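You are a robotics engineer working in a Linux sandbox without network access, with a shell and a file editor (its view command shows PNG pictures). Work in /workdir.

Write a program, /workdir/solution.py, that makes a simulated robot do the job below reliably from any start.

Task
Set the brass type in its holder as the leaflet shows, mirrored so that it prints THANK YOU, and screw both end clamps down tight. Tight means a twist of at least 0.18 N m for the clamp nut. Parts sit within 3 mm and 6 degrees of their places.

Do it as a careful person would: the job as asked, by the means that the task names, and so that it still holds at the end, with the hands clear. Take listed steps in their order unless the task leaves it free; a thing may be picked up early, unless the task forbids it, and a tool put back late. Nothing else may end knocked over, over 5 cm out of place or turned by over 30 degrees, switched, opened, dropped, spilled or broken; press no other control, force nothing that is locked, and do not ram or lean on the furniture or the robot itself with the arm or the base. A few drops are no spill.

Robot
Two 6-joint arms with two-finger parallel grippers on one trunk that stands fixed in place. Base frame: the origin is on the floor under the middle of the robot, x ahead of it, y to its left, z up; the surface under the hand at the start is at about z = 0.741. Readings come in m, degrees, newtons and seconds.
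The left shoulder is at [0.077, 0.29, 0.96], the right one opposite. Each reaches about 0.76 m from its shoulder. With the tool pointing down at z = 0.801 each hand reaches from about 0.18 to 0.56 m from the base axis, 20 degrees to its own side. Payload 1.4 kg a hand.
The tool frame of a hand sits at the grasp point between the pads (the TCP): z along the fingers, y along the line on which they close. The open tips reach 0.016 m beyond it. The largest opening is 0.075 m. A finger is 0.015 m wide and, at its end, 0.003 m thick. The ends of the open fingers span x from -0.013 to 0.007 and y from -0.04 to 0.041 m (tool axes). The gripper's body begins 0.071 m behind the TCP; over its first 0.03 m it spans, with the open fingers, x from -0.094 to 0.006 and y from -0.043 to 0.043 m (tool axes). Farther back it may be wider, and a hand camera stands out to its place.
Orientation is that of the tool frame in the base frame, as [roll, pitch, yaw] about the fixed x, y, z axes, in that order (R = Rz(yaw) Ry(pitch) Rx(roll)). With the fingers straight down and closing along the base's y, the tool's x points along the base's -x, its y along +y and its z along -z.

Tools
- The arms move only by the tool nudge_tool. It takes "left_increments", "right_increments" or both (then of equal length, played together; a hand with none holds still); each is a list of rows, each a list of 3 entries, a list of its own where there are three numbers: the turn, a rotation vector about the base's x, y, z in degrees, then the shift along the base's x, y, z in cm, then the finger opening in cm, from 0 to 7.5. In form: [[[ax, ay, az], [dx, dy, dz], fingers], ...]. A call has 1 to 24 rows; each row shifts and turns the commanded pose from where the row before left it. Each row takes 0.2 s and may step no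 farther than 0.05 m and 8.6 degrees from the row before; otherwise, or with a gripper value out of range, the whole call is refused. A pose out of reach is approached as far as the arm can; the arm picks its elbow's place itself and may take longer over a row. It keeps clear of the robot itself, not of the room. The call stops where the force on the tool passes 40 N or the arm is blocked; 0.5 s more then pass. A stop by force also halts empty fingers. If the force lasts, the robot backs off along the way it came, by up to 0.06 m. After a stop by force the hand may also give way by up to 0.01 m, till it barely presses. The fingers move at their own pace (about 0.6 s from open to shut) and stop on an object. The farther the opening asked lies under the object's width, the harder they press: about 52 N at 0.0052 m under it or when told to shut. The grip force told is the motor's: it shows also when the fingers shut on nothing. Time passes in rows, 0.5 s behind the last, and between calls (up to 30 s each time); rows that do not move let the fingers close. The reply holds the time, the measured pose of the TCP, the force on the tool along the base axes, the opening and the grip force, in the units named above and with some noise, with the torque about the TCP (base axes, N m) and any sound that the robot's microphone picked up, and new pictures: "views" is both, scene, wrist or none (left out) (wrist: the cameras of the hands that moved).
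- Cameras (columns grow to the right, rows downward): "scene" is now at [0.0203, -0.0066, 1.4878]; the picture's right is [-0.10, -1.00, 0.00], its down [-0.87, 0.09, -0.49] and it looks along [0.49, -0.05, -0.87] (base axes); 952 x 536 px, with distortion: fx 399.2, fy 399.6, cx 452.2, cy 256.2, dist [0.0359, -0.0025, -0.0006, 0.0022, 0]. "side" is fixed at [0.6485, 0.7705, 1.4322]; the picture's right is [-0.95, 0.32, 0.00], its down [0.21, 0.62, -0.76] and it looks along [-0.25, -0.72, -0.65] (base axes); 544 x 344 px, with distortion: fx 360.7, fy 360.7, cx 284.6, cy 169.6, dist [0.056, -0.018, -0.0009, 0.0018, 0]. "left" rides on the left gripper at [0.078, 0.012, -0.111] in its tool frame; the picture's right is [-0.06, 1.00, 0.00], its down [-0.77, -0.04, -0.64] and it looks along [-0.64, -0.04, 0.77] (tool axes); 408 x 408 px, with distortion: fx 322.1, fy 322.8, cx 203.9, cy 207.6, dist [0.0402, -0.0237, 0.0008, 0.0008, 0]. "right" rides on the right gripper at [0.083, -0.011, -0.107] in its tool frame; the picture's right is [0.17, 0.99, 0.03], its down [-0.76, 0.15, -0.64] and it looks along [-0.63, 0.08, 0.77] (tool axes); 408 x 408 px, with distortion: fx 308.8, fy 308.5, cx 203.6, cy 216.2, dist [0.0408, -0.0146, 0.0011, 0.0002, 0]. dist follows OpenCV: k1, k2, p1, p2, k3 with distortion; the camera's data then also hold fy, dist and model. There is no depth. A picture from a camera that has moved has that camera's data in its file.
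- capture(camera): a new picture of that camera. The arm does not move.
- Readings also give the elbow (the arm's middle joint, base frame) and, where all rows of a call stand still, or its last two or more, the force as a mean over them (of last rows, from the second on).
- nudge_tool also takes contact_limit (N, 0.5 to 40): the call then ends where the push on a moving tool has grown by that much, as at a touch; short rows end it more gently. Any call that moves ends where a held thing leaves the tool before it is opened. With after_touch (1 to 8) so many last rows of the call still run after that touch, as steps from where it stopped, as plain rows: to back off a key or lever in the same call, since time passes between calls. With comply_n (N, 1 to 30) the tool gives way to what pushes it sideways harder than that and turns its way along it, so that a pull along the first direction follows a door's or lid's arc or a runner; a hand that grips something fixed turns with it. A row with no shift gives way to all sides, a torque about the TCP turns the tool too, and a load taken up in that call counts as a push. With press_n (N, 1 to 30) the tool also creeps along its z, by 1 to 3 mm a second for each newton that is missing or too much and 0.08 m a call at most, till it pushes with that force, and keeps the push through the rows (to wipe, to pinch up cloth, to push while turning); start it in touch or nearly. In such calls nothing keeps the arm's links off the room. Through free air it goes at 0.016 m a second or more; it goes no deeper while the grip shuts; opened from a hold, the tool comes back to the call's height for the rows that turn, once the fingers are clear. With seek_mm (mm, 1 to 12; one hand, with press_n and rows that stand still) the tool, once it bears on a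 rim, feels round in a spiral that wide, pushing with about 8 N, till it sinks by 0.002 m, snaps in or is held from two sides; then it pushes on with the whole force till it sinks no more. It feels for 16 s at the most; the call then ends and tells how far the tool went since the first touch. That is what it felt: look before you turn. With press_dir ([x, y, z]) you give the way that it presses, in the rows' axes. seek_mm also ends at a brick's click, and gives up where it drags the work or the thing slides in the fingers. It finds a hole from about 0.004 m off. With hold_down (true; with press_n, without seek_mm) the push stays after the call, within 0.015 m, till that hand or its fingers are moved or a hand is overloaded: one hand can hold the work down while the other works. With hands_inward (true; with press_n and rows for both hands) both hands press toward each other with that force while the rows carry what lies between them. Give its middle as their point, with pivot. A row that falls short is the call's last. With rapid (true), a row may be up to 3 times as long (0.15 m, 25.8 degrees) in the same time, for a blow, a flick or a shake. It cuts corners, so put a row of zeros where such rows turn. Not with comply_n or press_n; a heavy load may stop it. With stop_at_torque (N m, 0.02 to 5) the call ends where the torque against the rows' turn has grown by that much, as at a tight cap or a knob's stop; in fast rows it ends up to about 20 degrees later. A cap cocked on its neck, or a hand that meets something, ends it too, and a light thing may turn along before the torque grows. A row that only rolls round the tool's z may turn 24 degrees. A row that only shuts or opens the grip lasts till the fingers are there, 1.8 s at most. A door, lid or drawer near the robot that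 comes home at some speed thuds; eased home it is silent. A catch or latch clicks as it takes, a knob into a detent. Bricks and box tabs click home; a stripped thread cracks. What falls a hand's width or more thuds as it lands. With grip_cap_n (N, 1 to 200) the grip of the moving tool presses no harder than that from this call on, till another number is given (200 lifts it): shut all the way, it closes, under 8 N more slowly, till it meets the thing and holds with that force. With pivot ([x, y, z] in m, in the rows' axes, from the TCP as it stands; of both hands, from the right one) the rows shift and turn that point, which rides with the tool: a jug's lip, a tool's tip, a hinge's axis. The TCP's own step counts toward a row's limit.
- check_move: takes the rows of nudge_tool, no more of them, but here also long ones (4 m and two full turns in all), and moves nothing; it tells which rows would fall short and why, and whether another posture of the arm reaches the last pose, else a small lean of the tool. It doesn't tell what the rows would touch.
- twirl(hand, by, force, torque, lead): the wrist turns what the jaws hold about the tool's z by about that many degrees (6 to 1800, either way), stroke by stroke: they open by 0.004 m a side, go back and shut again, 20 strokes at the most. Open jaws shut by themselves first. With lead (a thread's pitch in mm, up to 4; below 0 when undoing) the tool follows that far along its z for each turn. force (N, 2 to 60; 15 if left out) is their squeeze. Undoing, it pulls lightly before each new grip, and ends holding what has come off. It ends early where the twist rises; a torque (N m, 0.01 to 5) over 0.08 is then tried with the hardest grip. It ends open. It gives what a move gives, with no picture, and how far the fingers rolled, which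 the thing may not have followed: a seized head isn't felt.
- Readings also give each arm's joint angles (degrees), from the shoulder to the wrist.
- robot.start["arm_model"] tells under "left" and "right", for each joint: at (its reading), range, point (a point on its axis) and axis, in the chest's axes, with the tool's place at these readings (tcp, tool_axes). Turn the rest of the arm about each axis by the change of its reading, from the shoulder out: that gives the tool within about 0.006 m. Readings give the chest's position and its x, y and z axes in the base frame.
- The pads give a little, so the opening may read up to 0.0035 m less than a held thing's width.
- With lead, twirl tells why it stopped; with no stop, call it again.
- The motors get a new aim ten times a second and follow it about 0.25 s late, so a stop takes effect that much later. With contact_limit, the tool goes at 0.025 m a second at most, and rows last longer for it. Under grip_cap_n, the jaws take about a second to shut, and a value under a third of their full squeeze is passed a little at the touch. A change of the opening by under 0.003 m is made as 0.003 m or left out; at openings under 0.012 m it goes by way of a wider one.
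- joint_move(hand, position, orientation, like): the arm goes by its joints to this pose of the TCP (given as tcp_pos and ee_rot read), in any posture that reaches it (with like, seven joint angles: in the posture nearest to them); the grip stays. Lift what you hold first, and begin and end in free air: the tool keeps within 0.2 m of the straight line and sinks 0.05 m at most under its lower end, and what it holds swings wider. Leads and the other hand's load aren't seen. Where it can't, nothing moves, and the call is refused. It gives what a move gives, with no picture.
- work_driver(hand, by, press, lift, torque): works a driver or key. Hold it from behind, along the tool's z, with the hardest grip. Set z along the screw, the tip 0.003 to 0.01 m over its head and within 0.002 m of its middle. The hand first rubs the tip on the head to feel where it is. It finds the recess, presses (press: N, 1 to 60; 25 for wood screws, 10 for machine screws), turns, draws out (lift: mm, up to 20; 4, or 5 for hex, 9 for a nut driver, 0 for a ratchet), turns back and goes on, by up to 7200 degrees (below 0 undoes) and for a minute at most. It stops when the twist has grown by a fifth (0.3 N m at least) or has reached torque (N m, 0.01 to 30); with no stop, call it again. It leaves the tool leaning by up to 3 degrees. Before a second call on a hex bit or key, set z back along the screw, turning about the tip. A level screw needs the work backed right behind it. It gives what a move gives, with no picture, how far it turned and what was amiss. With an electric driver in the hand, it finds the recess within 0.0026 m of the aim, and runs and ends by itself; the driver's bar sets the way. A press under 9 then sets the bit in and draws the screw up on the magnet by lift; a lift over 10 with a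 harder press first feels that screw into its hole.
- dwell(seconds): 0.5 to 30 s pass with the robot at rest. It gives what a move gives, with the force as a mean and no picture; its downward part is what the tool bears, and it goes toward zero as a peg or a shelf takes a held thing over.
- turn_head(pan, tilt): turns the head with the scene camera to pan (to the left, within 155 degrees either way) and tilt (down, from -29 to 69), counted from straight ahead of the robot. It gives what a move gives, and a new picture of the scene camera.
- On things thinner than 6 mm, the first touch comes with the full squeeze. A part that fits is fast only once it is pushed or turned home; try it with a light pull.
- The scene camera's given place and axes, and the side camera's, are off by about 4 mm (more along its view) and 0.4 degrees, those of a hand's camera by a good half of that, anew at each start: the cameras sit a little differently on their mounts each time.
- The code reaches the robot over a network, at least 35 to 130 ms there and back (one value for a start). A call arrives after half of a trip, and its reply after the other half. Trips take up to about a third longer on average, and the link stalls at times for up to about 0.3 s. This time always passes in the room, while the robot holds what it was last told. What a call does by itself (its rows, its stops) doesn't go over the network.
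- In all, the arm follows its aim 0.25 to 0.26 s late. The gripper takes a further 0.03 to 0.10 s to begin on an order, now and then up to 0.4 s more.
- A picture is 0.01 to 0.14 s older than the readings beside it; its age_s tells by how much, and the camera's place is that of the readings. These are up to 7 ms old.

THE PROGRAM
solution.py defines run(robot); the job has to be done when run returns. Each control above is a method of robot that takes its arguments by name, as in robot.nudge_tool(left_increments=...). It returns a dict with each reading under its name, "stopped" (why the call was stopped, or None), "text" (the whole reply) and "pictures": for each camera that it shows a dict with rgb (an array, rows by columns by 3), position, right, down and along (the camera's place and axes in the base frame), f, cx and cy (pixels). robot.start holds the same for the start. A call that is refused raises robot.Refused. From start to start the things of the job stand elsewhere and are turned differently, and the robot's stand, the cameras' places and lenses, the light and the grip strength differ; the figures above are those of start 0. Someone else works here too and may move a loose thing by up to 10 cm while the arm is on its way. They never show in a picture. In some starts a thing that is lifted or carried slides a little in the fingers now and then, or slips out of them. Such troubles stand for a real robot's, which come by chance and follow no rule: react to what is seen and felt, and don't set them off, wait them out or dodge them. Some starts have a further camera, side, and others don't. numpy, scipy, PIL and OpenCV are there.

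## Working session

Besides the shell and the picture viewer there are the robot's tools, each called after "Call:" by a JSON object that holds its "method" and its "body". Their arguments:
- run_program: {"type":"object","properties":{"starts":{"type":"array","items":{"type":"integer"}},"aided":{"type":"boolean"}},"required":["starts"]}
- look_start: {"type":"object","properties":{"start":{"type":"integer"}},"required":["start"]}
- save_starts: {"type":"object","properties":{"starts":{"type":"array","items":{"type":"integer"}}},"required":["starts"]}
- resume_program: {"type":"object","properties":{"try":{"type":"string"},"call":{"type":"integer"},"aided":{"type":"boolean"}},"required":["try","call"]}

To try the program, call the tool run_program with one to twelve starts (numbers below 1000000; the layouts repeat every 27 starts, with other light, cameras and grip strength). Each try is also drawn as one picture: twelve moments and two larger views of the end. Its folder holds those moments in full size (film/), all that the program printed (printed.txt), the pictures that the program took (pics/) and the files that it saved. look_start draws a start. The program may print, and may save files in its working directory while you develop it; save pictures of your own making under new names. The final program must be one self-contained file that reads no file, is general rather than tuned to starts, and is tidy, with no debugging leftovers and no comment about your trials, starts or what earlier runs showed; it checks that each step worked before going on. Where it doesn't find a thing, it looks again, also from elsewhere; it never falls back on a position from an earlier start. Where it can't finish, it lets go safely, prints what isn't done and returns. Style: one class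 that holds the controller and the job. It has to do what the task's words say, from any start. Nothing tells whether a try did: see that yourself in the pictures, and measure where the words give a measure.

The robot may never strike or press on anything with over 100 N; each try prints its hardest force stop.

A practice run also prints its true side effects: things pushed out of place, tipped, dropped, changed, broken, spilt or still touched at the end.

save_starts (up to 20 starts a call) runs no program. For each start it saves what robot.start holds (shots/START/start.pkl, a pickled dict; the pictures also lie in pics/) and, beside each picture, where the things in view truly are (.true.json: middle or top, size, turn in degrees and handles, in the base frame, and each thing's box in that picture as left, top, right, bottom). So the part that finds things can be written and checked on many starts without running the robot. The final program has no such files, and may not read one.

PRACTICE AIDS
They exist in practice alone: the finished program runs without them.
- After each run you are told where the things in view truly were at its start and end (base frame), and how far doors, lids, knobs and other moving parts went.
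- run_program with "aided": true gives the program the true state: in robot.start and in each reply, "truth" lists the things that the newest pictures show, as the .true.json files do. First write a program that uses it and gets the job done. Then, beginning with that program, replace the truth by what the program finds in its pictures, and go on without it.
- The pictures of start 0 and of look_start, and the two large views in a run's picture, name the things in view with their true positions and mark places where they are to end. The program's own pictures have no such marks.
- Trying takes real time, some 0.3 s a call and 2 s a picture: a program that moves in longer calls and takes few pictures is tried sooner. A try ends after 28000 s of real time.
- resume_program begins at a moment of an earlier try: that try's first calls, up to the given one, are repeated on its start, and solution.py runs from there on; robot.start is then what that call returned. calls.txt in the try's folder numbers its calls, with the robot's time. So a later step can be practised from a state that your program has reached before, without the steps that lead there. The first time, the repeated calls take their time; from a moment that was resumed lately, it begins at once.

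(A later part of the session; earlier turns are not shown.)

```bash
cd /workdir; cat src/50_settings.py src/60_control.py src/62_move.py
```

```text
# ---------------------------------------------------------------- settings

FULL_OPENING, PAD_GIVE = 75 * MM, 1 * MM
TRAVEL_HEIGHT = 85 * MM
# How far each joint's command must lead it while it turns up and while it turns down.
FRICTION_LAG = np.array([[0.44, 0.55, 0.2, 0.25, 0.35, 0.3], [-0.44, -0.9, -0.3, -0.2, -0.4, -0.3]]) * DEG
MOUNT_SPREAD = np.diag([2 * MM, 2 * MM, 3 * MM, 0.12 * DEG, 0.12 * DEG, 0.12 * DEG]) ** 2
HEAD_DIRECTIONS = ((0, 58), (18, 52), (-18, 52), (0, 68))
THREAD_LENGTH, THREAD_LEAD = 5.5 * MM, 1 * MM / (2 * np.pi)
SNUG_TORQUE = 0.16
# A nut is tight once so many small turns in a row have each taken more than this twist.
TIGHT = ((2, 0.33), (7, 0.22))
STOCK = (*ROW, "clamp", "clamp", "nut", "nut")
# Farther than this from both arms, the hand's camera comes so low in a grasp that the set row would be in its way.
FAR = 0.625
STRETCHED = 40 * DEG
CARD_SLOPE, STAND_FRONT = 0.45, 0.172
# The levels above the bench on which a fallen part may lie.
LEDGES = (0, PLATE_THICKNESS + BEVEL, PLATE_THICKNESS + RAIL_HEIGHT, PLATE_THICKNESS + BEVEL + TYPE_HEIGHT)
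# How far to the left a type and a clamp come down after each time that they have landed on something.
TYPE_RETRIES = np.array([0, 0, 1, 2, 3, 3, 3, 3, 3, 3]) * MM
CLAMP_RETRIES = np.array([0, 0, 1.2, -1.2, 0, 2.4, -2.4, 0, 1.2, -1.2]) * MM
STAGES = ((0.33, 0), (0.39, 0.2), (0.39, -0.2))
# How far a part may shift and turn in the fingers unnoticed, in the tool's axes.
GRIP_SIGMA = np.array([1.2 * MM, 0.15 * MM, 1.2 * MM, 0.4 * DEG, 3 * DEG, 0.4 * DEG])


def leaflet():
    """The steps in their order.

    Each names the part, its seat on the holder, the height of the rim that it must pass and how far to the left
    it keeps while it passes its neighbour's top.
    """
    def step(name, seat, rim, way_in=0.0):
        return Record(name=name, seat=seat, rim=rim, way_in=way_in, part=None, turned=0.0, done=False)

    def fastening(side, way_in):
        seat, rim = upright((side * STUD_PLACE, 0, BEVEL), 0 if side > 0 else np.pi), STUD_HEIGHT - BEVEL
        return [step("clamp", seat, rim, way_in), step("nut", shifted(seat, CLAMP_HEIGHT * EZ), THREAD_LENGTH)]

    steps, edge = fastening(1, 0), STUD_PLACE - CLAMP_NOSE
    gap = (2 * edge - sum(TYPE_WIDTH.values())) / (len(ROW) + 1)
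    for name in ROW:
        edge -= TYPE_WIDTH[name] + gap
        steps.append(step(name, pose((edge + TYPE_WIDTH[name] / 2, 0, BEVEL)), RAIL_HEIGHT - BEVEL, 3.5 * MM))
    return steps + fastening(-1, 2 * MM)


# ---------------------------------------------------------------- the controller and the job

class Setback(Exception):
    """A step that did not work."""


class Typesetter:
    """Moves both arms, keeps the estimate of the bench up to date and does the job step by step."""

    def __init__(self, robot):
        self.robot = robot
        self.belief = Record(mean=np.zeros(0), spread=np.zeros((0, 0)))
        self.arms = [self.make_arm(hand, side) for hand, side in (("left", 1), ("right", -1))]
        self.bench_slot = add_unknowns(self.belief, [0.741], [10 * MM])
        self.head_slots = add_unknowns(self.belief, np.zeros(6), np.r_[3 * MM, 3 * MM, 5 * MM, np.full(3, 0.3 * DEG)])
        self.holder_slots = add_unknowns(self.belief, np.zeros(4), np.ones(4))
        self.parts, self.steps, self.zigzag = [], leaflet(), 90 * DEG
        self.first_view = self.room = None
        self.take_readings(robot.start)

    def make_arm(self, hand, side):
        start = self.robot.start
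        chain = make_chain(start["arm_model"][hand], pose(start["chest position"], np.transpose(start["chest axes"])))
        arm = Record(hand=hand, side=side, chain=chain, slots=add_unknowns(self.belief, 0 * ARM_SIGMA, ARM_SIGMA),
                     joints=chain.zero, command=chain.zero, lag=FRICTION_LAG.copy(), opening=FULL_OPENING, passed=[],
                     mount=None, mount_spread=MOUNT_SPREAD, parked=False, adrift=True, held=None, grip=None, looks=None)
        for swing, reach in ((-40, 0.42), (0, 0.35)):
            joints = solve_joints(chain, polar_pose(chain, side * swing * DEG, reach, 0.8))
            assimilate(self.belief, lambda mean: true_pose(chain, mean[arm.slots], joints), arm.slots,
                       forward(chain, joints), np.diag([1, 1, 1, 0, 0, 0]) / (7 * MM) ** 2)
        return arm

    # ------------------------------------------------------------ readings and estimates

    def call(self, control, **arguments):
        reply = getattr(self.robot, control)(**arguments)
        self.take_readings(reply)
        return reply

    def take_readings(self, reply):
        for arm in self.arms:
            if arm.hand + "_tcp_pos" not in reply:
                continue
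            arm.reading = pose(reply[arm.hand + "_tcp_pos"],
                               Rotation.from_euler("xyz", reply[arm.hand + "_ee_rot"], degrees=True).as_matrix())
            coarse = np.array(reply[arm.hand + "_joint angles"])[MOVING_JOINTS] * DEG
            motors = solve_joints(arm.chain, arm.reading)
            if motors is None or np.abs(motors - coarse).max() > 0.4 * DEG:
                motors = coarse
            joints = arm.joints
            for passed in (motors,) if reply.get("stopped") else (*arm.passed, motors):
                joints = np.clip(joints, passed - BACKLASH, passed + BACKLASH)
            moved = (np.abs(joints - arm.joints) - 0.15 * DEG).clip(0)
            fade_unknowns(self.belief, arm.slots[PLAY], np.exp(-moved / (4 * DEG) - moved.sum() / (60 * DEG)), PLAY_SIZE)
            arm.joints, arm.motors, arm.passed, arm.width = joints, motors, [], reply[arm.hand + "_width"]
            if reply.get("stopped"):
                arm.command, arm.adrift = motors, True
            arm.force, arm.torque = np.array(reply[arm.hand + "_force"]), np.array(reply[arm.hand + "_wrist_torque"])

    def tool(self, arm, mean=None):
        return true_pose(arm.chain, (self.belief.mean if mean is None else mean)[arm.slots], arm.joints)

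    def joints_for(self, arm, tool):
        return readings_for(arm.chain, self.belief.mean[arm.slots], tool)

    def bench(self, mean=None):
        return (self.belief.mean if mean is None else mean)[self.bench_slot[0]]

    def standing(self, slots, level, mean=None):
        x, y, rise, yaw = (self.belief.mean if mean is None else mean)[slots]
        return upright((x, y, self.bench(mean) + level + rise), yaw)

    def relocate(self, slots, place, shift, turn, rise=0.0):
        """Begins a thing's estimate anew from this place, with so much doubt."""
        reset_unknowns(self.belief, slots, [*place[:2, 3], 0, yaw_of(place)], [shift, shift, rise, turn])

    def add_part(self, name, point, level=0.0):
        self.parts.append(Record(name=name, level=level, slots=add_unknowns(self.belief, [*point[:2], 0, 0], [0] * 4)))
        return self.parts[-1]

    def forget(self, part):
        self.parts = [other for other in self.parts if other is not part]

    def holder(self, mean=None):
        return self.standing(self.holder_slots, PLATE_THICKNESS, mean)

    def place_of(self, part, mean=None):
        return self.standing(part.slots, part.level, mean)

    def middle_of(self, part):
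        return apply(self.place_of(part), (*PLANS[part.name][0][:2], 0))

    def remoteness(self, point):
        return min(polar_of(arm.chain, pose(point))[1] for arm in self.arms)

    def lying(self):
        return [part for part in self.parts if all(part is not arm.held for arm in self.arms)]

    def obstacles(self, but=None):
        return np.vstack([ground_plan("holder", self.holder())]
                         + [ground_plan(part.name, self.place_of(part)) for part in self.lying() if part is not but])

    # ------------------------------------------------------------ moving

    def anchor(self, arm, joints):
        """Commands the pose outright, so that the rows that follow start from a known one."""
        tool = forward(arm.chain, joints)
        arm.command, arm.adrift = joints, False
        self.call("joint_move", hand=arm.hand, position=tool[:3, 3].tolist(),
                  orientation=Rotation.from_matrix(tool[:3, :3]).as_euler("xyz", degrees=True).tolist())

    def drive(self, arm, commands, opening=None, passed=(), **stop):
        """Sends one row for each of the joint commands; False if a stop on torque, when asked for, ended them."""
        arm.opening, arm.parked = arm.opening if opening is None else min(opening, FULL_OPENING), False
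        for first in range(0, len(commands), 24):
            batch, arm.passed = commands[first:first + 24], passed if first + 24 >= len(commands) else ()
            tools = [forward(arm.chain, joints) for joints in (arm.command, *batch)]
            steps = [mismatch(*pair) for pair in zip(tools, tools[1:])]
            rows = [[(step[3:] / DEG).tolist(), (100 * step[:3]).tolist(), 100 * arm.opening] for step in steps]
            arm.command = batch[-1]
            reply = self.call("nudge_tool", **{arm.hand + "_increments": rows}, **stop)
            if reply["stopped"]:
                self.say("STOPPED", reply["stopped"])
                if stop and "torque" in reply["stopped"]:
                    return False
                raise Setback(reply["stopped"])
            if "out of reach" in reply["text"]:
                self.anchor(arm, arm.command)
        return True

    def set_fingers(self, arm, opening):
        self.drive(arm, [arm.command] * 2, opening)

    def reach(self, arm, tool):
        """The joint readings for the pose, or for one that leans out as little farther as the arm needs."""
        across = rotation(polar_of(arm.chain, tool)[0] * EZ) @ EY
        for lean in np.arange(16) * DEG:
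            joints = self.joints_for(arm, turned(tool, -lean * across, tool[:3, 3]))
            if freedom(arm.chain, joints) >= 0:
                return joints
        raise Setback(f"a pose is beyond the {arm.hand} arm's reach")

    def follow(self, arm, tools, pace=1.0, opening=None, **stop):
        """Leads the tool through the poses, asking as much more of each joint as friction holds it back."""
        path = [self.reach(arm, tool) for tool in tools]
        commands, strain, reached, run = [], arm.command - arm.joints, arm.joints, np.zeros(6)
        for joints in eased(arm.chain, [arm.joints, *path], pace):
            step = np.where(np.abs(joints - reached) > 0.12 * DEG, joints - reached, 0)
            strain = np.select([step > 0, step < 0], arm.lag, strain)
            reached, run = reached + step, np.where(step * run < 0, step, run + step)
            commands.append(joints + strain)
        finished = self.drive(arm, commands + commands[-1:], opening, path[:-1], **stop)
        if not stop:
            surprise = (arm.command - arm.joints - arm.lag).clip(-0.4 * DEG, 0.4 * DEG)
            arm.lag += 0.25 * np.array([run > 3 * DEG, run < -3 * DEG]) * surprise
        return finished

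    def glide(self, arm, tool, pace=0.3, opening=None):
        """Moves the tool straight to the pose."""
        start = self.tool(arm)
        step = mismatch(start, tool)
        count = 1 + int(max(np.linalg.norm(step[:3]) / (10 * MM), np.linalg.norm(step[3:]) / (5 * DEG)))
        self.follow(arm, [shifted(turned(start, share * step[3:], start[:3, 3]), share * step[:3])
                          for share in np.arange(1, count + 1) / count], pace, opening)

    def lower(self, arm, tool, point=TIP * EZ):
        """Lets the tool down by small steps, steering a point of it with the wrist, till it is at the pose or borne."""
        outward = rotation(polar_of(arm.chain, tool)[0] * EZ)
        way, heights = np.sign(arm.command - arm.joints - arm.lag.mean(0))[4], []
        while len(heights) < 5 or heights[-5] - heights[-1] > 1.2 * MM:
            radial, sideways, rise = (apply(tool, point) - apply(self.tool(arm), point)) @ outward
            self.say("     lower", -np.array([radial, sideways, rise]) * 1e3, (arm.command - arm.joints) / DEG)
            in_line = np.hypot(radial, sideways) < 1.4 * MM + max(-rise, 0) / 2
            if in_line and rise > -0.8 * MM:
                return
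            slopes, command = outward.T @ slopes_at(arm.chain, arm.joints, point)[:3], arm.command.copy()
            if abs(sideways) > 0.3 * MM:
                change = np.clip(0.7 * sideways / slopes[1, 4], -0.4 * DEG, 0.4 * DEG)
                command[4] += change + (np.sign(change) - way) * 0.15 * DEG
                way = np.sign(change)
            push = 0.55 * radial
            if abs(radial) > 1 * MM:
                command[3] += np.sign(radial) * np.clip(0.4 * abs(radial), 0.7 * MM, 1.6 * MM) / slopes[0, 3]
                push = 0
            command = solve_joints(arm.chain, shifted(forward(arm.chain, command), outward @ [push, 0, -1.4 * MM * in_line]))
            if freedom(arm.chain, command) < 0:
                return
            self.drive(arm, [command] * 2)
            heights.append(apply(self.tool(arm), point)[2])

    def headroom(self, arm, tool, joints):
        """The hand's distance from the robot's own stand and from the cards, which lean back as they rise."""
        wrist = true_pose(arm.chain, self.belief.mean[arm.slots], np.r_[joints[:4], 90 * DEG, 0])
        points = np.vstack([apply(tool, hand_skin(arm.mount, 35 * MM)), apply(wrist, WRIST_SKIN)])
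        shadows = points - (CARD_SLOPE * (points[:, 2:] - self.bench()) + 7 * MM) * EX
        return min(self.room[map_cells(shadows)].min(), points[:, 0].min() - STAND_FRONT)

    def route(self, arm, start, end):
        """Poses on an arc about the arm's stand, drawn in or out as far as it takes to pass the cards and the robot."""
        first, last = polar_of(arm.chain, start), polar_of(arm.chain, end)
        shares = np.linspace(0, 1, 3 + int(np.abs((last - first) / [4 * DEG, 0.02, 0.02, 10 * DEG, 6 * DEG, 6 * DEG]).max()))[1:-1]
        best, widest = None, -1
        for inward in (0, 0.03, -0.03, 0.06, -0.06, 0.1, -0.1, 0.15, -0.15):
            polars = first + shares[:, None] * (last - first)
            polars[:, 1] -= inward * np.sqrt(np.sin(np.pi * shares))
            tools = [polar_pose(arm.chain, *polar) for polar in polars]
            path = [self.joints_for(arm, tool) for tool in tools]
            if min(freedom(arm.chain, joints) for joints in path) < 0:
                continue
            room = min(self.headroom(arm, tool, joints) for tool, joints in zip(tools, path))
            if room > widest + 3 * MM:
                best, widest = tools, room
            if widest > 40 * MM:
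                break
        if widest <= 0:
            raise Setback(f"there is no free way for the {arm.hand} arm")
        return best + [end]

    def raised(self, tool):
        return shifted(tool, max(self.bench() + TRAVEL_HEIGHT - tool[2, 3], 0) * EZ)

    def travel(self, arm, tool, opening=None):
        """Moves the tool up, across and down to the pose."""
        start, end = self.raised(self.tool(arm)), self.raised(tool)
        if start[2, 3] > self.tool(arm)[2, 3] + 15 * MM:
            self.glide(arm, start)
        if arm.adrift:
            self.anchor(arm, arm.command)
        self.follow(arm, self.route(arm, start, end), 0.7 if arm.held else 1.0, opening)
        if end[2, 3] > tool[2, 3]:
            self.glide(arm, tool)

    def park(self, arm):
        if arm.parked:
            return
        tool = pose((0.3, 0.47 * arm.side, 1.0), tool_axes(30 * DEG * arm.side, 0))
        if self.tool(arm)[2, 3] < tool[2, 3] - 0.06:
            self.travel(arm, tool)
        self.anchor(arm, solve_joints(arm.chain, tool))
        arm.parked = True

    def use(self, arm):
        """Clears the bench for this arm."""
        for other in self.arms:
            if other is not arm:
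                self.park(other)
```

```bash
cd /workdir; cat src/68_job.py
```

```text
    # ------------------------------------------------------------ handling a part

    def confirm(self, arm, part):
        planned = self.place_of(part)
        if not self.spot(arm, part):
            self.forget(part)
            raise Setback(f"the {part.name} is not where it was")
        if abs(between(planned, self.place_of(part))[5]) > 9 * DEG:
            raise Setback(f"the {part.name} is turned otherwise than it seemed")

    def close_on(self, arm, part, heading):
        """Shuts the fingers and checks the part by its width, which alone tells for sure how the O is turned."""
        self.set_fingers(arm, 0)
        self.say("  width", arm.width * 1e3, span(part.name, heading) * 1e3)
        misfit, crosswise = (abs(arm.width + PAD_GIVE - span(part.name, heading + turn)) for turn in (0, 90 * DEG))
        if part.name == "O" and crosswise < 1 * MM:
            self.belief.mean[part.slots[3]] += 90 * DEG
            raise Setback("the O stands a quarter turn from how it seemed")
        if misfit > (16 * MM if part.name == STRAY else 8 * MM if part.name in TOPPLED else 2 * MM):
            self.forget(part)
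            raise Setback(f"the {part.name} was not gripped")

    def pick(self, part, move):
        """Comes down on the part by steps, with a look at each, grips it and lifts it."""
        arm, grasp = move.arm, grasp_pose(part.name, move.heading, move.lean, move.offset)
        self.say("MOVE", part.name, move.arm.hand, move.heading / DEG, move.lean / DEG, move.offset * 1e3, move.final, move.effort)
        self.use(arm)
        self.travel(arm, shifted(self.place_of(part) @ grasp, 30 * MM * EZ), opening_for(part.name, move.heading))
        self.confirm(arm, part)
        self.glide(arm, shifted(self.place_of(part) @ grasp, 7 * MM * EZ), 0.2)
        self.spot(arm, part)
        self.lower(arm, self.place_of(part) @ grasp)
        self.say("  grasp error", between(self.place_of(part) @ grasp, self.tool(arm)) * U6)
        self.close_on(arm, part, squared(part.name, move.heading))
        self.learn_grip(arm, part)
        self.say("  moved by closing", self.offset(arm, self.place_of(part)) * U6)
        self.glide(arm, self.raised(self.tool(arm)))

    def carried(self, arm, place):
        """The tool's pose that puts the held part in this place."""
        return place @ inverse(arm.grip)

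    def offset(self, arm, place):
        """How far the held part is from this place, in the place's axes."""
        return between(place, self.tool(arm) @ arm.grip)

    def steer(self, arm, place):
        self.lower(arm, self.carried(arm, place), arm.grip[:3, 3])

    def touch_down(self, arm, place):
        """Lowers the held part on to the place till something bears it; gives its offset from there."""
        self.steer(arm, shifted(place, -7 * MM * EZ))
        self.say("  touched down", self.offset(arm, place) * U6)
        return self.offset(arm, place)

    def ease(self, arm):
        """Takes the strain off the joints, so that the hand does not spring away when it opens."""
        self.drive(arm, [arm.joints + (arm.command - arm.joints).clip(*arm.lag[::-1])])

    def open_up(self, arm):
        self.ease(arm)
        arm.held = None
        self.set_fingers(arm, arm.width + 12 * MM)

    def let_go(self, arm, level):
        """Leaves the held part standing on this level above the bench; True if it is then seen there."""
        part, place = arm.held, self.tool(arm) @ arm.grip
        part.level = level
        self.relocate(part.slots, place, 1.5 * MM, 3 * DEG)
        self.open_up(arm)
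        self.glide(arm, shifted(self.tool(arm), 30 * MM * EZ), 0.2)
        view = self.look(arm)
        self.see_holder(view)
        return self.track(view, part) or self.inspect(part)

    def check_approach(self, arm):
        view = self.look(arm)
        self.see_grip(arm, view)
        self.see_holder(view)

    def set_down(self, arm, place, doubt=2 * MM):
        """Carries the held part to a place on the bench and feels its way down the last bit."""
        self.travel(arm, self.carried(arm, shifted(place, 25 * MM * EZ)))
        self.check_approach(arm)
        self.glide(arm, self.carried(arm, shifted(place, doubt * EZ)), 0.15)
        self.touch_down(arm, place)

    def put_down(self, arm, place):
        self.set_down(arm, place, 14 * MM if arm.held.name == STRAY else 2 * MM)
        self.let_go(arm, 0.0)

    def sweep(self, part, move):
        """Pushes a part along the bench and sees where it has got to."""
        arm, planned = move.arm, self.middle_of(part)
        self.say("SWEEP", part.name, arm.hand, polar_of(arm.chain, move.start) * [1 / DEG, 1e3, 1e3, 1 / DEG, 1 / DEG, 1 / DEG], move.shift * 1e3, move.gain * 1e3)
        self.use(arm)
        self.travel(arm, shifted(move.start, 30 * MM * EZ), 0)
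        self.confirm(arm, part)
        self.glide(arm, shifted(move.start, self.middle_of(part) - planned + 5 * MM * EZ), 0.2)
        self.spot(arm, part)
        start, end = (shifted(tool, self.middle_of(part) - planned) for tool in (move.start, move.end))
        self.lower(arm, start)
        self.glide(arm, end, 0.12)
        self.say("  swept", mismatch(end, self.tool(arm)) * U6)
        self.glide(arm, shifted(end, -8 * MM * unit(move.shift)), 0.12)
        self.belief.mean[part.slots[:2]] += move.shift[:2]
        self.inspect(part)

    def roll(self, part, move):
        """Tips a toppled type on to its next face; a zigzag of such rolls brings up all its faces in turn."""
        arm, lie, self.zigzag = move.arm, TOPPLED[part.name], -self.zigzag
        rolled = tipping(part.name, -90 * DEG) @ upright((lie.size[0] + lie.size[2]) / 2 * EX, self.zigzag)
        self.pick(part, move)
        place = self.place_of(part) @ tipping(part.name, ROLL_ANGLE) @ rolled
        part.name, arm.grip, arm.looks = lie.rolled, arm.grip @ rolled, arm.looks @ rolled
        self.put_down(arm, place)
        self.identify(part)

    def turn_over(self, nut, move):
        """Tips an upturned nut on to its rim and then, without letting it roll out of the fingers, on to its collar."""
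        arm = move.arm
        self.pick(nut, move)
        place = self.place_of(nut) @ upright(0, move.heading)
        self.set_down(arm, place @ tipping("nut", ROLL_ANGLE) @ upright(0, -move.heading))
        self.open_up(arm)
        tool = place @ grasp_pose("nut", 0, ROLL_LEAN, NUT_RADIUS + NUT_HEIGHT - ROLL_INSET)
        self.glide(arm, shifted(self.tool(arm), 8 * MM * EZ))
        self.glide(arm, shifted(tool, 8 * MM * EZ))
        self.lower(arm, tool)
        self.close_on(arm, nut, 0)
        on_rim, flat = (place @ tipping("nut", angle - 90 * DEG) @ pose(2 * NUT_RADIUS * EX) for angle in (0, ROLL_ANGLE))
        nut.name, arm.held = "nut", nut
        arm.grip = inverse(self.tool(arm)) @ on_rim @ pose(-NUT_HEIGHT * EZ)
        arm.looks = np.array([arm.mount @ arm.grip])
        self.put_down(arm, flat)
        self.identify(nut)

    def seat(self, step, back=0.0, height=0.0, turn=0.0):
        """A step's seat, or a place to its left and above it."""
        return self.holder() @ shifted(step.seat, (-back, 0, height)) @ upright(0, turn)

    def come_over(self, arm, step, turn, back=0.0):
        """Brings the held part from well above its seat past its neighbour's top and down to the rim."""
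        above, near = (self.seat(step, step.way_in + back, height - step.seat[2, 3], turn)
                       for height in (46 * MM, 30 * MM))
        self.travel(arm, self.carried(arm, above))
        self.check_approach(arm)
        self.glide(arm, self.carried(arm, near), 0.15)
        self.check_approach(arm)
        self.say("  over", self.offset(arm, self.seat(step, turn=turn)) * U6)
        for height in (25 * MM, 19.5 * MM) if step.way_in else ():
            self.steer(arm, self.seat(step, step.way_in + back, height, turn))
        self.steer(arm, self.seat(step, step.way_in / 4 + back, step.rim + 1.5 * MM, turn))

    def leave_seated(self, arm, step):
        part = arm.held
        if self.let_go(arm, PLATE_THICKNESS + BEVEL) and self.sits(step, part):
            step.part = part

    def set_type(self, step, move):
        """Sets the held type down between the rails, and lifts it a little anew till it is close to its neighbour."""
        arm, inside, grounded, misses = move.arm, False, False, 0
        for attempt in range(len(TYPE_RETRIES)):
            back = 0.0 if inside else TYPE_RETRIES[misses]
            if inside:
                hop = [self.seat(step, 0, height, move.turn) for height in (7 * MM, 5 * MM)]
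                self.follow(arm, [self.carried(arm, place) for place in hop], 0.1)
            else:
                self.come_over(arm, step, move.turn, back)
            inside = self.touch_down(arm, self.seat(step, back, 0, move.turn))[2] < 3 * MM
            if not inside:
                misses += 1
                continue
            self.ease(arm)
            self.check_approach(arm)
            self.say("  eased", self.offset(arm, self.seat(step)) * U6)
            if not grounded or self.offset(arm, self.seat(step))[2] < 0:
                self.ground(arm, self.seat(step)[2, 3])
                grounded = True
            self.say("  grounded", self.offset(arm, self.seat(step)) * U6)
            if abs(self.offset(arm, self.seat(step))[0]) < (1.2 + 0.15 * attempt) * MM:
                return self.leave_seated(arm, step)
        raise Setback(f"the {step.name} did not go into its seat")

    def set_clamp(self, step, move):
        """Slips the held clamp over its stud; a landing on the stud's top tells better where the clamp is."""
        arm = move.arm
        for back in CLAMP_RETRIES:
            self.come_over(arm, step, move.turn, back)
            height = self.touch_down(arm, self.seat(step, back, 0, move.turn))[2]
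            if height < 3 * MM:
                self.ground(arm, self.seat(step)[2, 3])
                return self.leave_seated(arm, step)
            if step.rim - 5 * MM < height < step.rim - 0.5 * MM:
                self.ground(arm, self.seat(step)[2, 3] + step.rim - 0.5 * MM)
        raise Setback("the clamp did not go on to its stud")

    def sits(self, step, part, tolerance=2.5 * MM):
        error = between(self.seat(step), self.place_of(part))
        self.say("SITS", part.name, error * U6)
        turn = 0 if part.name == "nut" else wrap(error[5], np.pi if part.name in REVERSIBLE else 2 * np.pi)
        return np.linalg.norm(error[:3]) < tolerance and abs(turn) < 5 * DEG

    # ------------------------------------------------------------ the nuts

    def stroke(self, arm, step, tool, sweep):
        """Turns the gripped nut clockwise from this pose of the tool; True once it is tight."""
        def along(angle):
            return shifted(turned(tool, -angle * EZ, self.seat(step)[:3, 3]), -angle * THREAD_LEAD * EZ)

        def progress():
            return sweep / 2 - mismatch(along(sweep / 2), self.tool(arm))[5]

        for _ in range(10):
            angles = np.linspace(progress(), sweep, 30)[1:]
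            if angles[0] > sweep - 5 * DEG or self.follow(arm, [along(a) for a in angles], 0.8, stop_at_torque=SNUG_TORQUE):
                break
            twists = []
            for angle in np.arange(progress(), sweep, 3 * DEG)[1:]:
                self.drive(arm, [self.joints_for(arm, along(angle))] * 2)
                twists.append(arm.torque[2])
                self.say("   twist", (step.turned + angle) / DEG, (angle - progress()) / DEG, arm.torque * 100, arm.force)
                if any(len(twists) >= count and min(twists[-count:]) > least for count, least in TIGHT):
                    self.say("TIGHT", (step.turned + progress()) / DEG, np.array(twists) * 100)
                    return True
                if len(twists) > 1 and max(twists[-2:]) < 0.14:
                    break
        step.turned += progress()
        self.say("  stroke", step.turned / DEG, mismatch(along(sweep), self.tool(arm)) * U6, arm.torque[2], arm.width * 1e3)
        return False

    def start_nut(self, step, move):
        """Sets the held nut on its stud and turns it till a light pull shows that the thread has taken it."""
        arm, nut = move.arm, move.arm.held
        for _ in range(8):
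            self.come_over(arm, step, move.turn)
            if np.linalg.norm(self.touch_down(arm, self.seat(step, 0, step.rim, move.turn))[:2]) > 1.5 * MM:
                continue
            step.turned = 0.0
            self.stroke(arm, step, self.carried(arm, self.seat(step, 0, step.rim - 3 * MM, move.turn)), move.sweep)
            before = self.tool(arm)
            self.glide(arm, shifted(before, 9 * MM * EZ), 0.1)
            self.say("  pulled", mismatch(before, self.tool(arm)) * U6, arm.force)
            if self.tool(arm)[2, 3] < before[2, 3] + 4 * MM:
                step.part, nut.level = nut, PLATE_THICKNESS + step.seat[2, 3]
                self.relocate(nut.slots, self.seat(step), 1 * MM, np.pi)
                self.open_up(arm)
                return
        raise Setback("the thread did not take the nut")

    def tighten(self, step):
        """Screws the started nut down, stroke by stroke."""
        move = self.plan_strokes(step)
        arm, grasp = move.arm, grasp_pose("nut", move.heading, move.lean, 0)
        self.say("STROKES", arm.hand, move.heading / DEG, move.lean / DEG, move.sweep / DEG)

        def grasping(turn=0.0):
            return self.seat(step, 0, max(THREAD_LENGTH - step.turned * THREAD_LEAD, 0) + 0.5 * MM, turn) @ grasp

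        self.use(arm)
        self.travel(arm, shifted(grasping(), 15 * MM * EZ), opening_for("nut", 0))
        self.see_holder(self.look(arm))
        self.glide(arm, grasping(), 0.15)
        for count in range(int(1.5 * THREAD_LENGTH / THREAD_LEAD / move.sweep)):
            self.say("  regrip", mismatch(grasping(), self.tool(arm)) * U6)
            self.set_fingers(arm, 0)
            if abs(arm.width + PAD_GIVE - 2 * NUT_RADIUS) > 2 * MM:
                raise Setback("the nut was not gripped")
            tight = self.stroke(arm, step, grasping(), move.sweep)
            self.open_up(arm)
            if tight:
                return
            if count % 3 == 1:
                self.see_holder(self.look(arm))
            self.follow(arm, [grasping(turn) for turn in np.linspace(-move.sweep, 0, 30)[1:]])
        raise Setback("the nut did not get tight")

    # ------------------------------------------------------------ the job

    def loose(self):
        return [part for part in self.lying() if part.name and all(part is not step.part for step in self.steps)]

    def free_hands(self):
        """Puts down what a hand still holds and opens its fingers."""
        for arm in self.arms:
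            if arm.held and arm.width > 8 * MM:
                place, spots = self.tool(arm) @ arm.grip, self.stages(arm.held)
                if not spots:
                    raise Setback(f"there is no free spot for the {arm.held.name}")
                spot = min(spots, key=lambda spot: np.linalg.norm(spot - place[:3, 3]))
                self.put_down(arm, upright(spot, yaw_of(place)))
            elif arm.opening == 0:
                self.forget(arm.held)
                self.open_up(arm)

    def shift(self, part, move):
        """Makes a planned move to another spot of the bench; False if there is none."""
        if move:
            self.pick(part, move)
            self.put_down(move.arm, move.place)
        return bool(move)

    def set_aside(self, part):
        """Moves a part to a free spot near the robot; False if it cannot be gripped where it is."""
        seats = {step.name: self.seat(step) for step in self.steps}
        return self.shift(part, self.plan(part, seats[kind_of(part.name)], at_once=False))

    def get_at(self, part):
        """Pushes a part that cannot be gripped nearer, or else takes its nearest neighbour away."""
        middle = self.middle_of(part)
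        move = self.plan_sweep(part) if self.remoteness(middle) > FAR else None
        others = {np.linalg.norm(self.middle_of(other) - middle): other for other in self.loose()}
        if move:
            self.sweep(part, move)
        elif not any(self.set_aside(others[distance]) for distance in sorted(others) if 0 < distance < 0.2):
            self.forget(part)
            raise Setback(f"there is no way to grip the {part.name}")

    def rescue(self):
        """Takes a part that has fallen where it cannot be recognised to a free spot; False if none is seen.

        A nut or a clamp may be standing on edge, so it is put down aslant and falls flat.
        """
        first, bench = self.first_view, self.chart(self.look_with_head(self.first_view.direction))
        eye, earlier = first.pose[:3, 3], bench_map(first, first.camera(self.belief.mean), bench.points[0, 0, 2])
        for point, level in itertools.product(loose_things(bench, changes(bench, earlier)), LEDGES):
            self.say("RESCUE", point * 1e3, level * 1e3)
            depth = (self.bench() + level + 7 * MM - eye[2]) / (point - eye)[2]
            part = self.add_part(STRAY, eye + depth * (point - eye), level)
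            self.forget(part)
            move = self.plan(part, self.place_of(part), at_once=False)
            if move:
                self.pick(part, move)
                tilt = 0 if set(self.missing()) & set(ROW) else 35 * DEG
                axis = rotation(move.heading * EZ) @ (EX if move.arm.width < 14 * MM else EY)
                self.put_down(move.arm, move.place @ pose(0, rotation(tilt * axis)))
                return True
        return False

    def take_stock(self):
        """Looks for the parts that are missing."""
        if self.missing():
            self.survey()
        if self.missing() and self.rescue():
            self.survey()

    def gather(self):
        """Brings one of the far parts nearer; True if none is left."""
        self.take_stock()
        part = min((part for part in self.loose() if self.remoteness(self.middle_of(part)) > FAR),
                   key=lambda part: self.remoteness(self.middle_of(part)), default=None)
        if part and not self.set_aside(part):
            self.get_at(part)
        return part is None

    def stand_up(self, part):
        """Makes the next move that brings a part that has fallen over nearer to standing on its foot."""
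        move = self.plan_roll(part)
        if move.final:
            (self.turn_over if part.name == UPTURNED else self.roll)(part, move)
        elif not self.shift(part, self.plan(part, move.place)):
            self.get_at(part)

    def fetch(self, step, parts):
        """Takes the handiest of the parts to the step's seat, or a move nearer to that."""
        moves = [(part, self.plan(part, self.seat(step))) for part in parts]
        part, move = min(moves, key=lambda pair: pair[1].effort if pair[1] else np.inf)
        if move and move.final:
            self.pick(part, move)
            {"nut": self.start_nut, "clamp": self.set_clamp}.get(step.name, self.set_type)(step, move)
        elif not self.shift(part, move):
            self.get_at(part)

    def candidates(self, step):
        """The loose parts that suit a step, or else those that have fallen over."""
        return ([part for part in self.loose() if part.name == step.name]
                or [part for part in self.loose() if part.name not in STOCK])

    def advance(self, step):
        """Makes the next move of a step; True once the step is done."""
        if step.part is None:
            self.take_stock()
            parts = self.candidates(step)
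            if not parts:
                raise Setback(f"the {step.name} was not found")
            if parts[0].name == step.name:
                self.fetch(step, parts)
            else:
                self.stand_up(parts[0])
        if step.part and step.name == "nut":
            self.tighten(step)
        return step.part is not None

    def persist(self, action, *arguments):
        """Repeats an action, beginning anew after each setback, till it tells that it is done."""
        setbacks = 0
        for _ in range(32):
            self.checkpoint(action.__name__ + " " + " ".join(step.name for step in arguments))
            try:
                self.free_hands()
                if action(*arguments):
                    return True
            except (Setback, self.robot.Refused) as setback:
                self.say("SETBACK", setback)
                print(f"Setback: {setback}")
                setbacks += 1
                if setbacks == 10:
                    break
        return False

    def prepare(self):
        if self.room is None:
            self.find_holder()
        for arm in self.arms:
            self.calibrate(arm)
        return True

    def proofread(self):
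        """Looks the finished row over; a step whose part has left its seat no longer counts as done."""
        for step in self.steps:
            part = step.part
            self.relocate(part.slots, self.place_of(part), 1.5 * MM, 3 * DEG)
            step.done = any(self.track(view, part) and self.sits(step, part, 3 * MM) for view in self.views(part))
        return True

    def stand_back(self):
        for arm in self.arms:
            self.park(arm)
        return True

    def abandon(self):
        """With no way left to tidy up, sets down what is held right below the hand and lifts the hands clear."""
        for arm in self.arms:
            with suppress(Setback, self.robot.Refused):
                if arm.held:
                    place = self.tool(arm) @ arm.grip
                    self.touch_down(arm, shifted(place, (self.bench() - place[2, 3]) * EZ))
                    self.open_up(arm)
                self.glide(arm, self.raised(self.tool(arm)))

    def work(self):
        if self.persist(self.prepare):
            self.persist(self.gather)
            for step in self.steps:
                step.done = step.done or self.persist(self.advance, step)
                if not step.done:
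                    break
            else:
                self.persist(self.proofread)
        if not self.persist(self.stand_back):
            self.abandon()
        undone = [step.name for step in self.steps if not step.done]
        print("Not done: " + ", ".join(undone) if undone else "The type is set and both clamps are tight.")
```

```bash
cd /workdir; grep -n -B12 -A6 "steps farther" runs/042_start39/notes.txt | cut -c1-220 | head -120; grep -n "STOPPED" runs/042_start39/notes.txt; sed -n '/^def eased/,/^def /p' src/40_arm.py
```

```text
984-[1041]      lower [1.7 0.3 5.2] [-0.3  2.1  1.5 -2.4  0.3 -0.3]
985-[1042]      lower [1.3 0.  4.5] [-0.2  2.2  1.4 -2.3  0.5 -0.3]
986-[1043]      lower [1.5 0.1 3.8] [-0.2  2.3  1.5 -2.3  0.5 -0.3]
987-[1044]      lower [1.4 0.4 3.4] [-0.2  2.4  1.5 -2.3  0.4 -0.3]
988-[1045]      lower [1.7 0.4 3.5] [-0.2  2.5  1.5 -2.2  0.3 -0.3]
989-[1046]      lower [1.5 0.  3.2] [-0.2  2.4  2.  -2.6  0.4 -0.3]
990-[1047]      lower [ 1.6  0.5 28.5] [-0.2  2.4  2.3 -2.8  0.3 -0.3]
991-[1048]      lower [ 1.6  0.7 28.5] [-0.2  2.6  2.3 -2.7  0.  -0.3]
992-[1049]      lower [ 1.8  0.7 28.4] [-0.2  2.6  2.5 -2.8 -0.1 -0.4]
993-[1050]      lower [ 1.9  0.8 28.3] [-0.2  3.1  1.9 -2.4 -0.3 -0.4]
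994-[1051]      lower [ 1.4  0.6 27.9] [-0.2  3.   2.3 -2.7 -0.4 -0.3]
995-[1052]   touched down [-0.  -1.9 21.1  0.1  1.4  0.1]
996:[1053] SETBACK row 1 steps farther than a row can; nothing moved
997-[1053] CHECKPOINT advance clamp
998:[1056] SETBACK row 1 steps farther than a row can; nothing moved
999-[1056] CHECKPOINT advance clamp
1000:[1058] SETBACK row 1 steps farther than a row can; nothing moved
1001-[1058] CHECKPOINT advance clamp
1002-[1060] STOPPED stopped in row 3 (left hand): the force on the tool passed its limit at 40 N (the readings are from after the stop); the commanded pose is now the measured one
1003-[1060] SETBACK stopped in row 3 (left hand): the force on the tool passed its limit at 40 N (the readings are from after the stop); the commanded pose is now the measured one
1004-[1060] CHECKPOINT advance clamp
1005-[1065]     fit grip 0.98 50 [-0.2  0.   1.6  0.3  0.7  0.3]
1006-[1065]    SLID [-0.2  0.   1.6  0.3  0.7  0.3]
227:[306] STOPPED stopped in row 11 (right hand): the torque grew by the amount asked; the commanded pose is now the measured one
1002:[1060] STOPPED stopped in row 3 (left hand): the force on the tool passed its limit at 40 N (the readings are from after the stop); the commanded pose is now the measured one
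1082:[1140] STOPPED stopped in row 6 (left hand): the held thing left the tool; the commanded pose is now the measured one
1122:[1187] STOPPED stopped in row 24 (left hand): the torque grew by the amount asked; the commanded pose is now the measured one
1130:[1202] STOPPED stopped in row 5 (left hand): the torque grew by the amount asked; the commanded pose is now the measured one
1156:[1278] STOPPED stopped in row 12 (left hand): the torque grew by the amount asked; the commanded pose is now the measured one
def eased(chain, path, pace):
    """Joint angles, a row apart, that start and end gently along a path of joint angles."""
    path = np.array(path)
    tools = [forward(chain, joints) for joints in path]
    steps = np.array([mismatch(*pair) for pair in zip(tools, tools[1:])])
    rows = np.max([np.linalg.norm(steps[:, :3], axis=1) / (34 * MM), np.linalg.norm(steps[:, 3:], axis=1) / (6.8 * DEG),
                   np.abs(np.diff(path, axis=0)).max(1) / (7.5 * DEG)], 0) / pace
    marks = np.r_[0, np.cumsum(rows + 1e-9)]
    ramp = np.arange(1, np.ceil(marks[-1] + 1.6) + 1)
    speeds = np.minimum(ramp, ramp[::-1]).clip(0, 2.5)
    reached = np.cumsum(speeds) / speeds.sum() * marks[-1]
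    return list(np.transpose([np.interp(reached, marks, column) for column in path.T]))


def stand_of(chain, errors, elbow):
```

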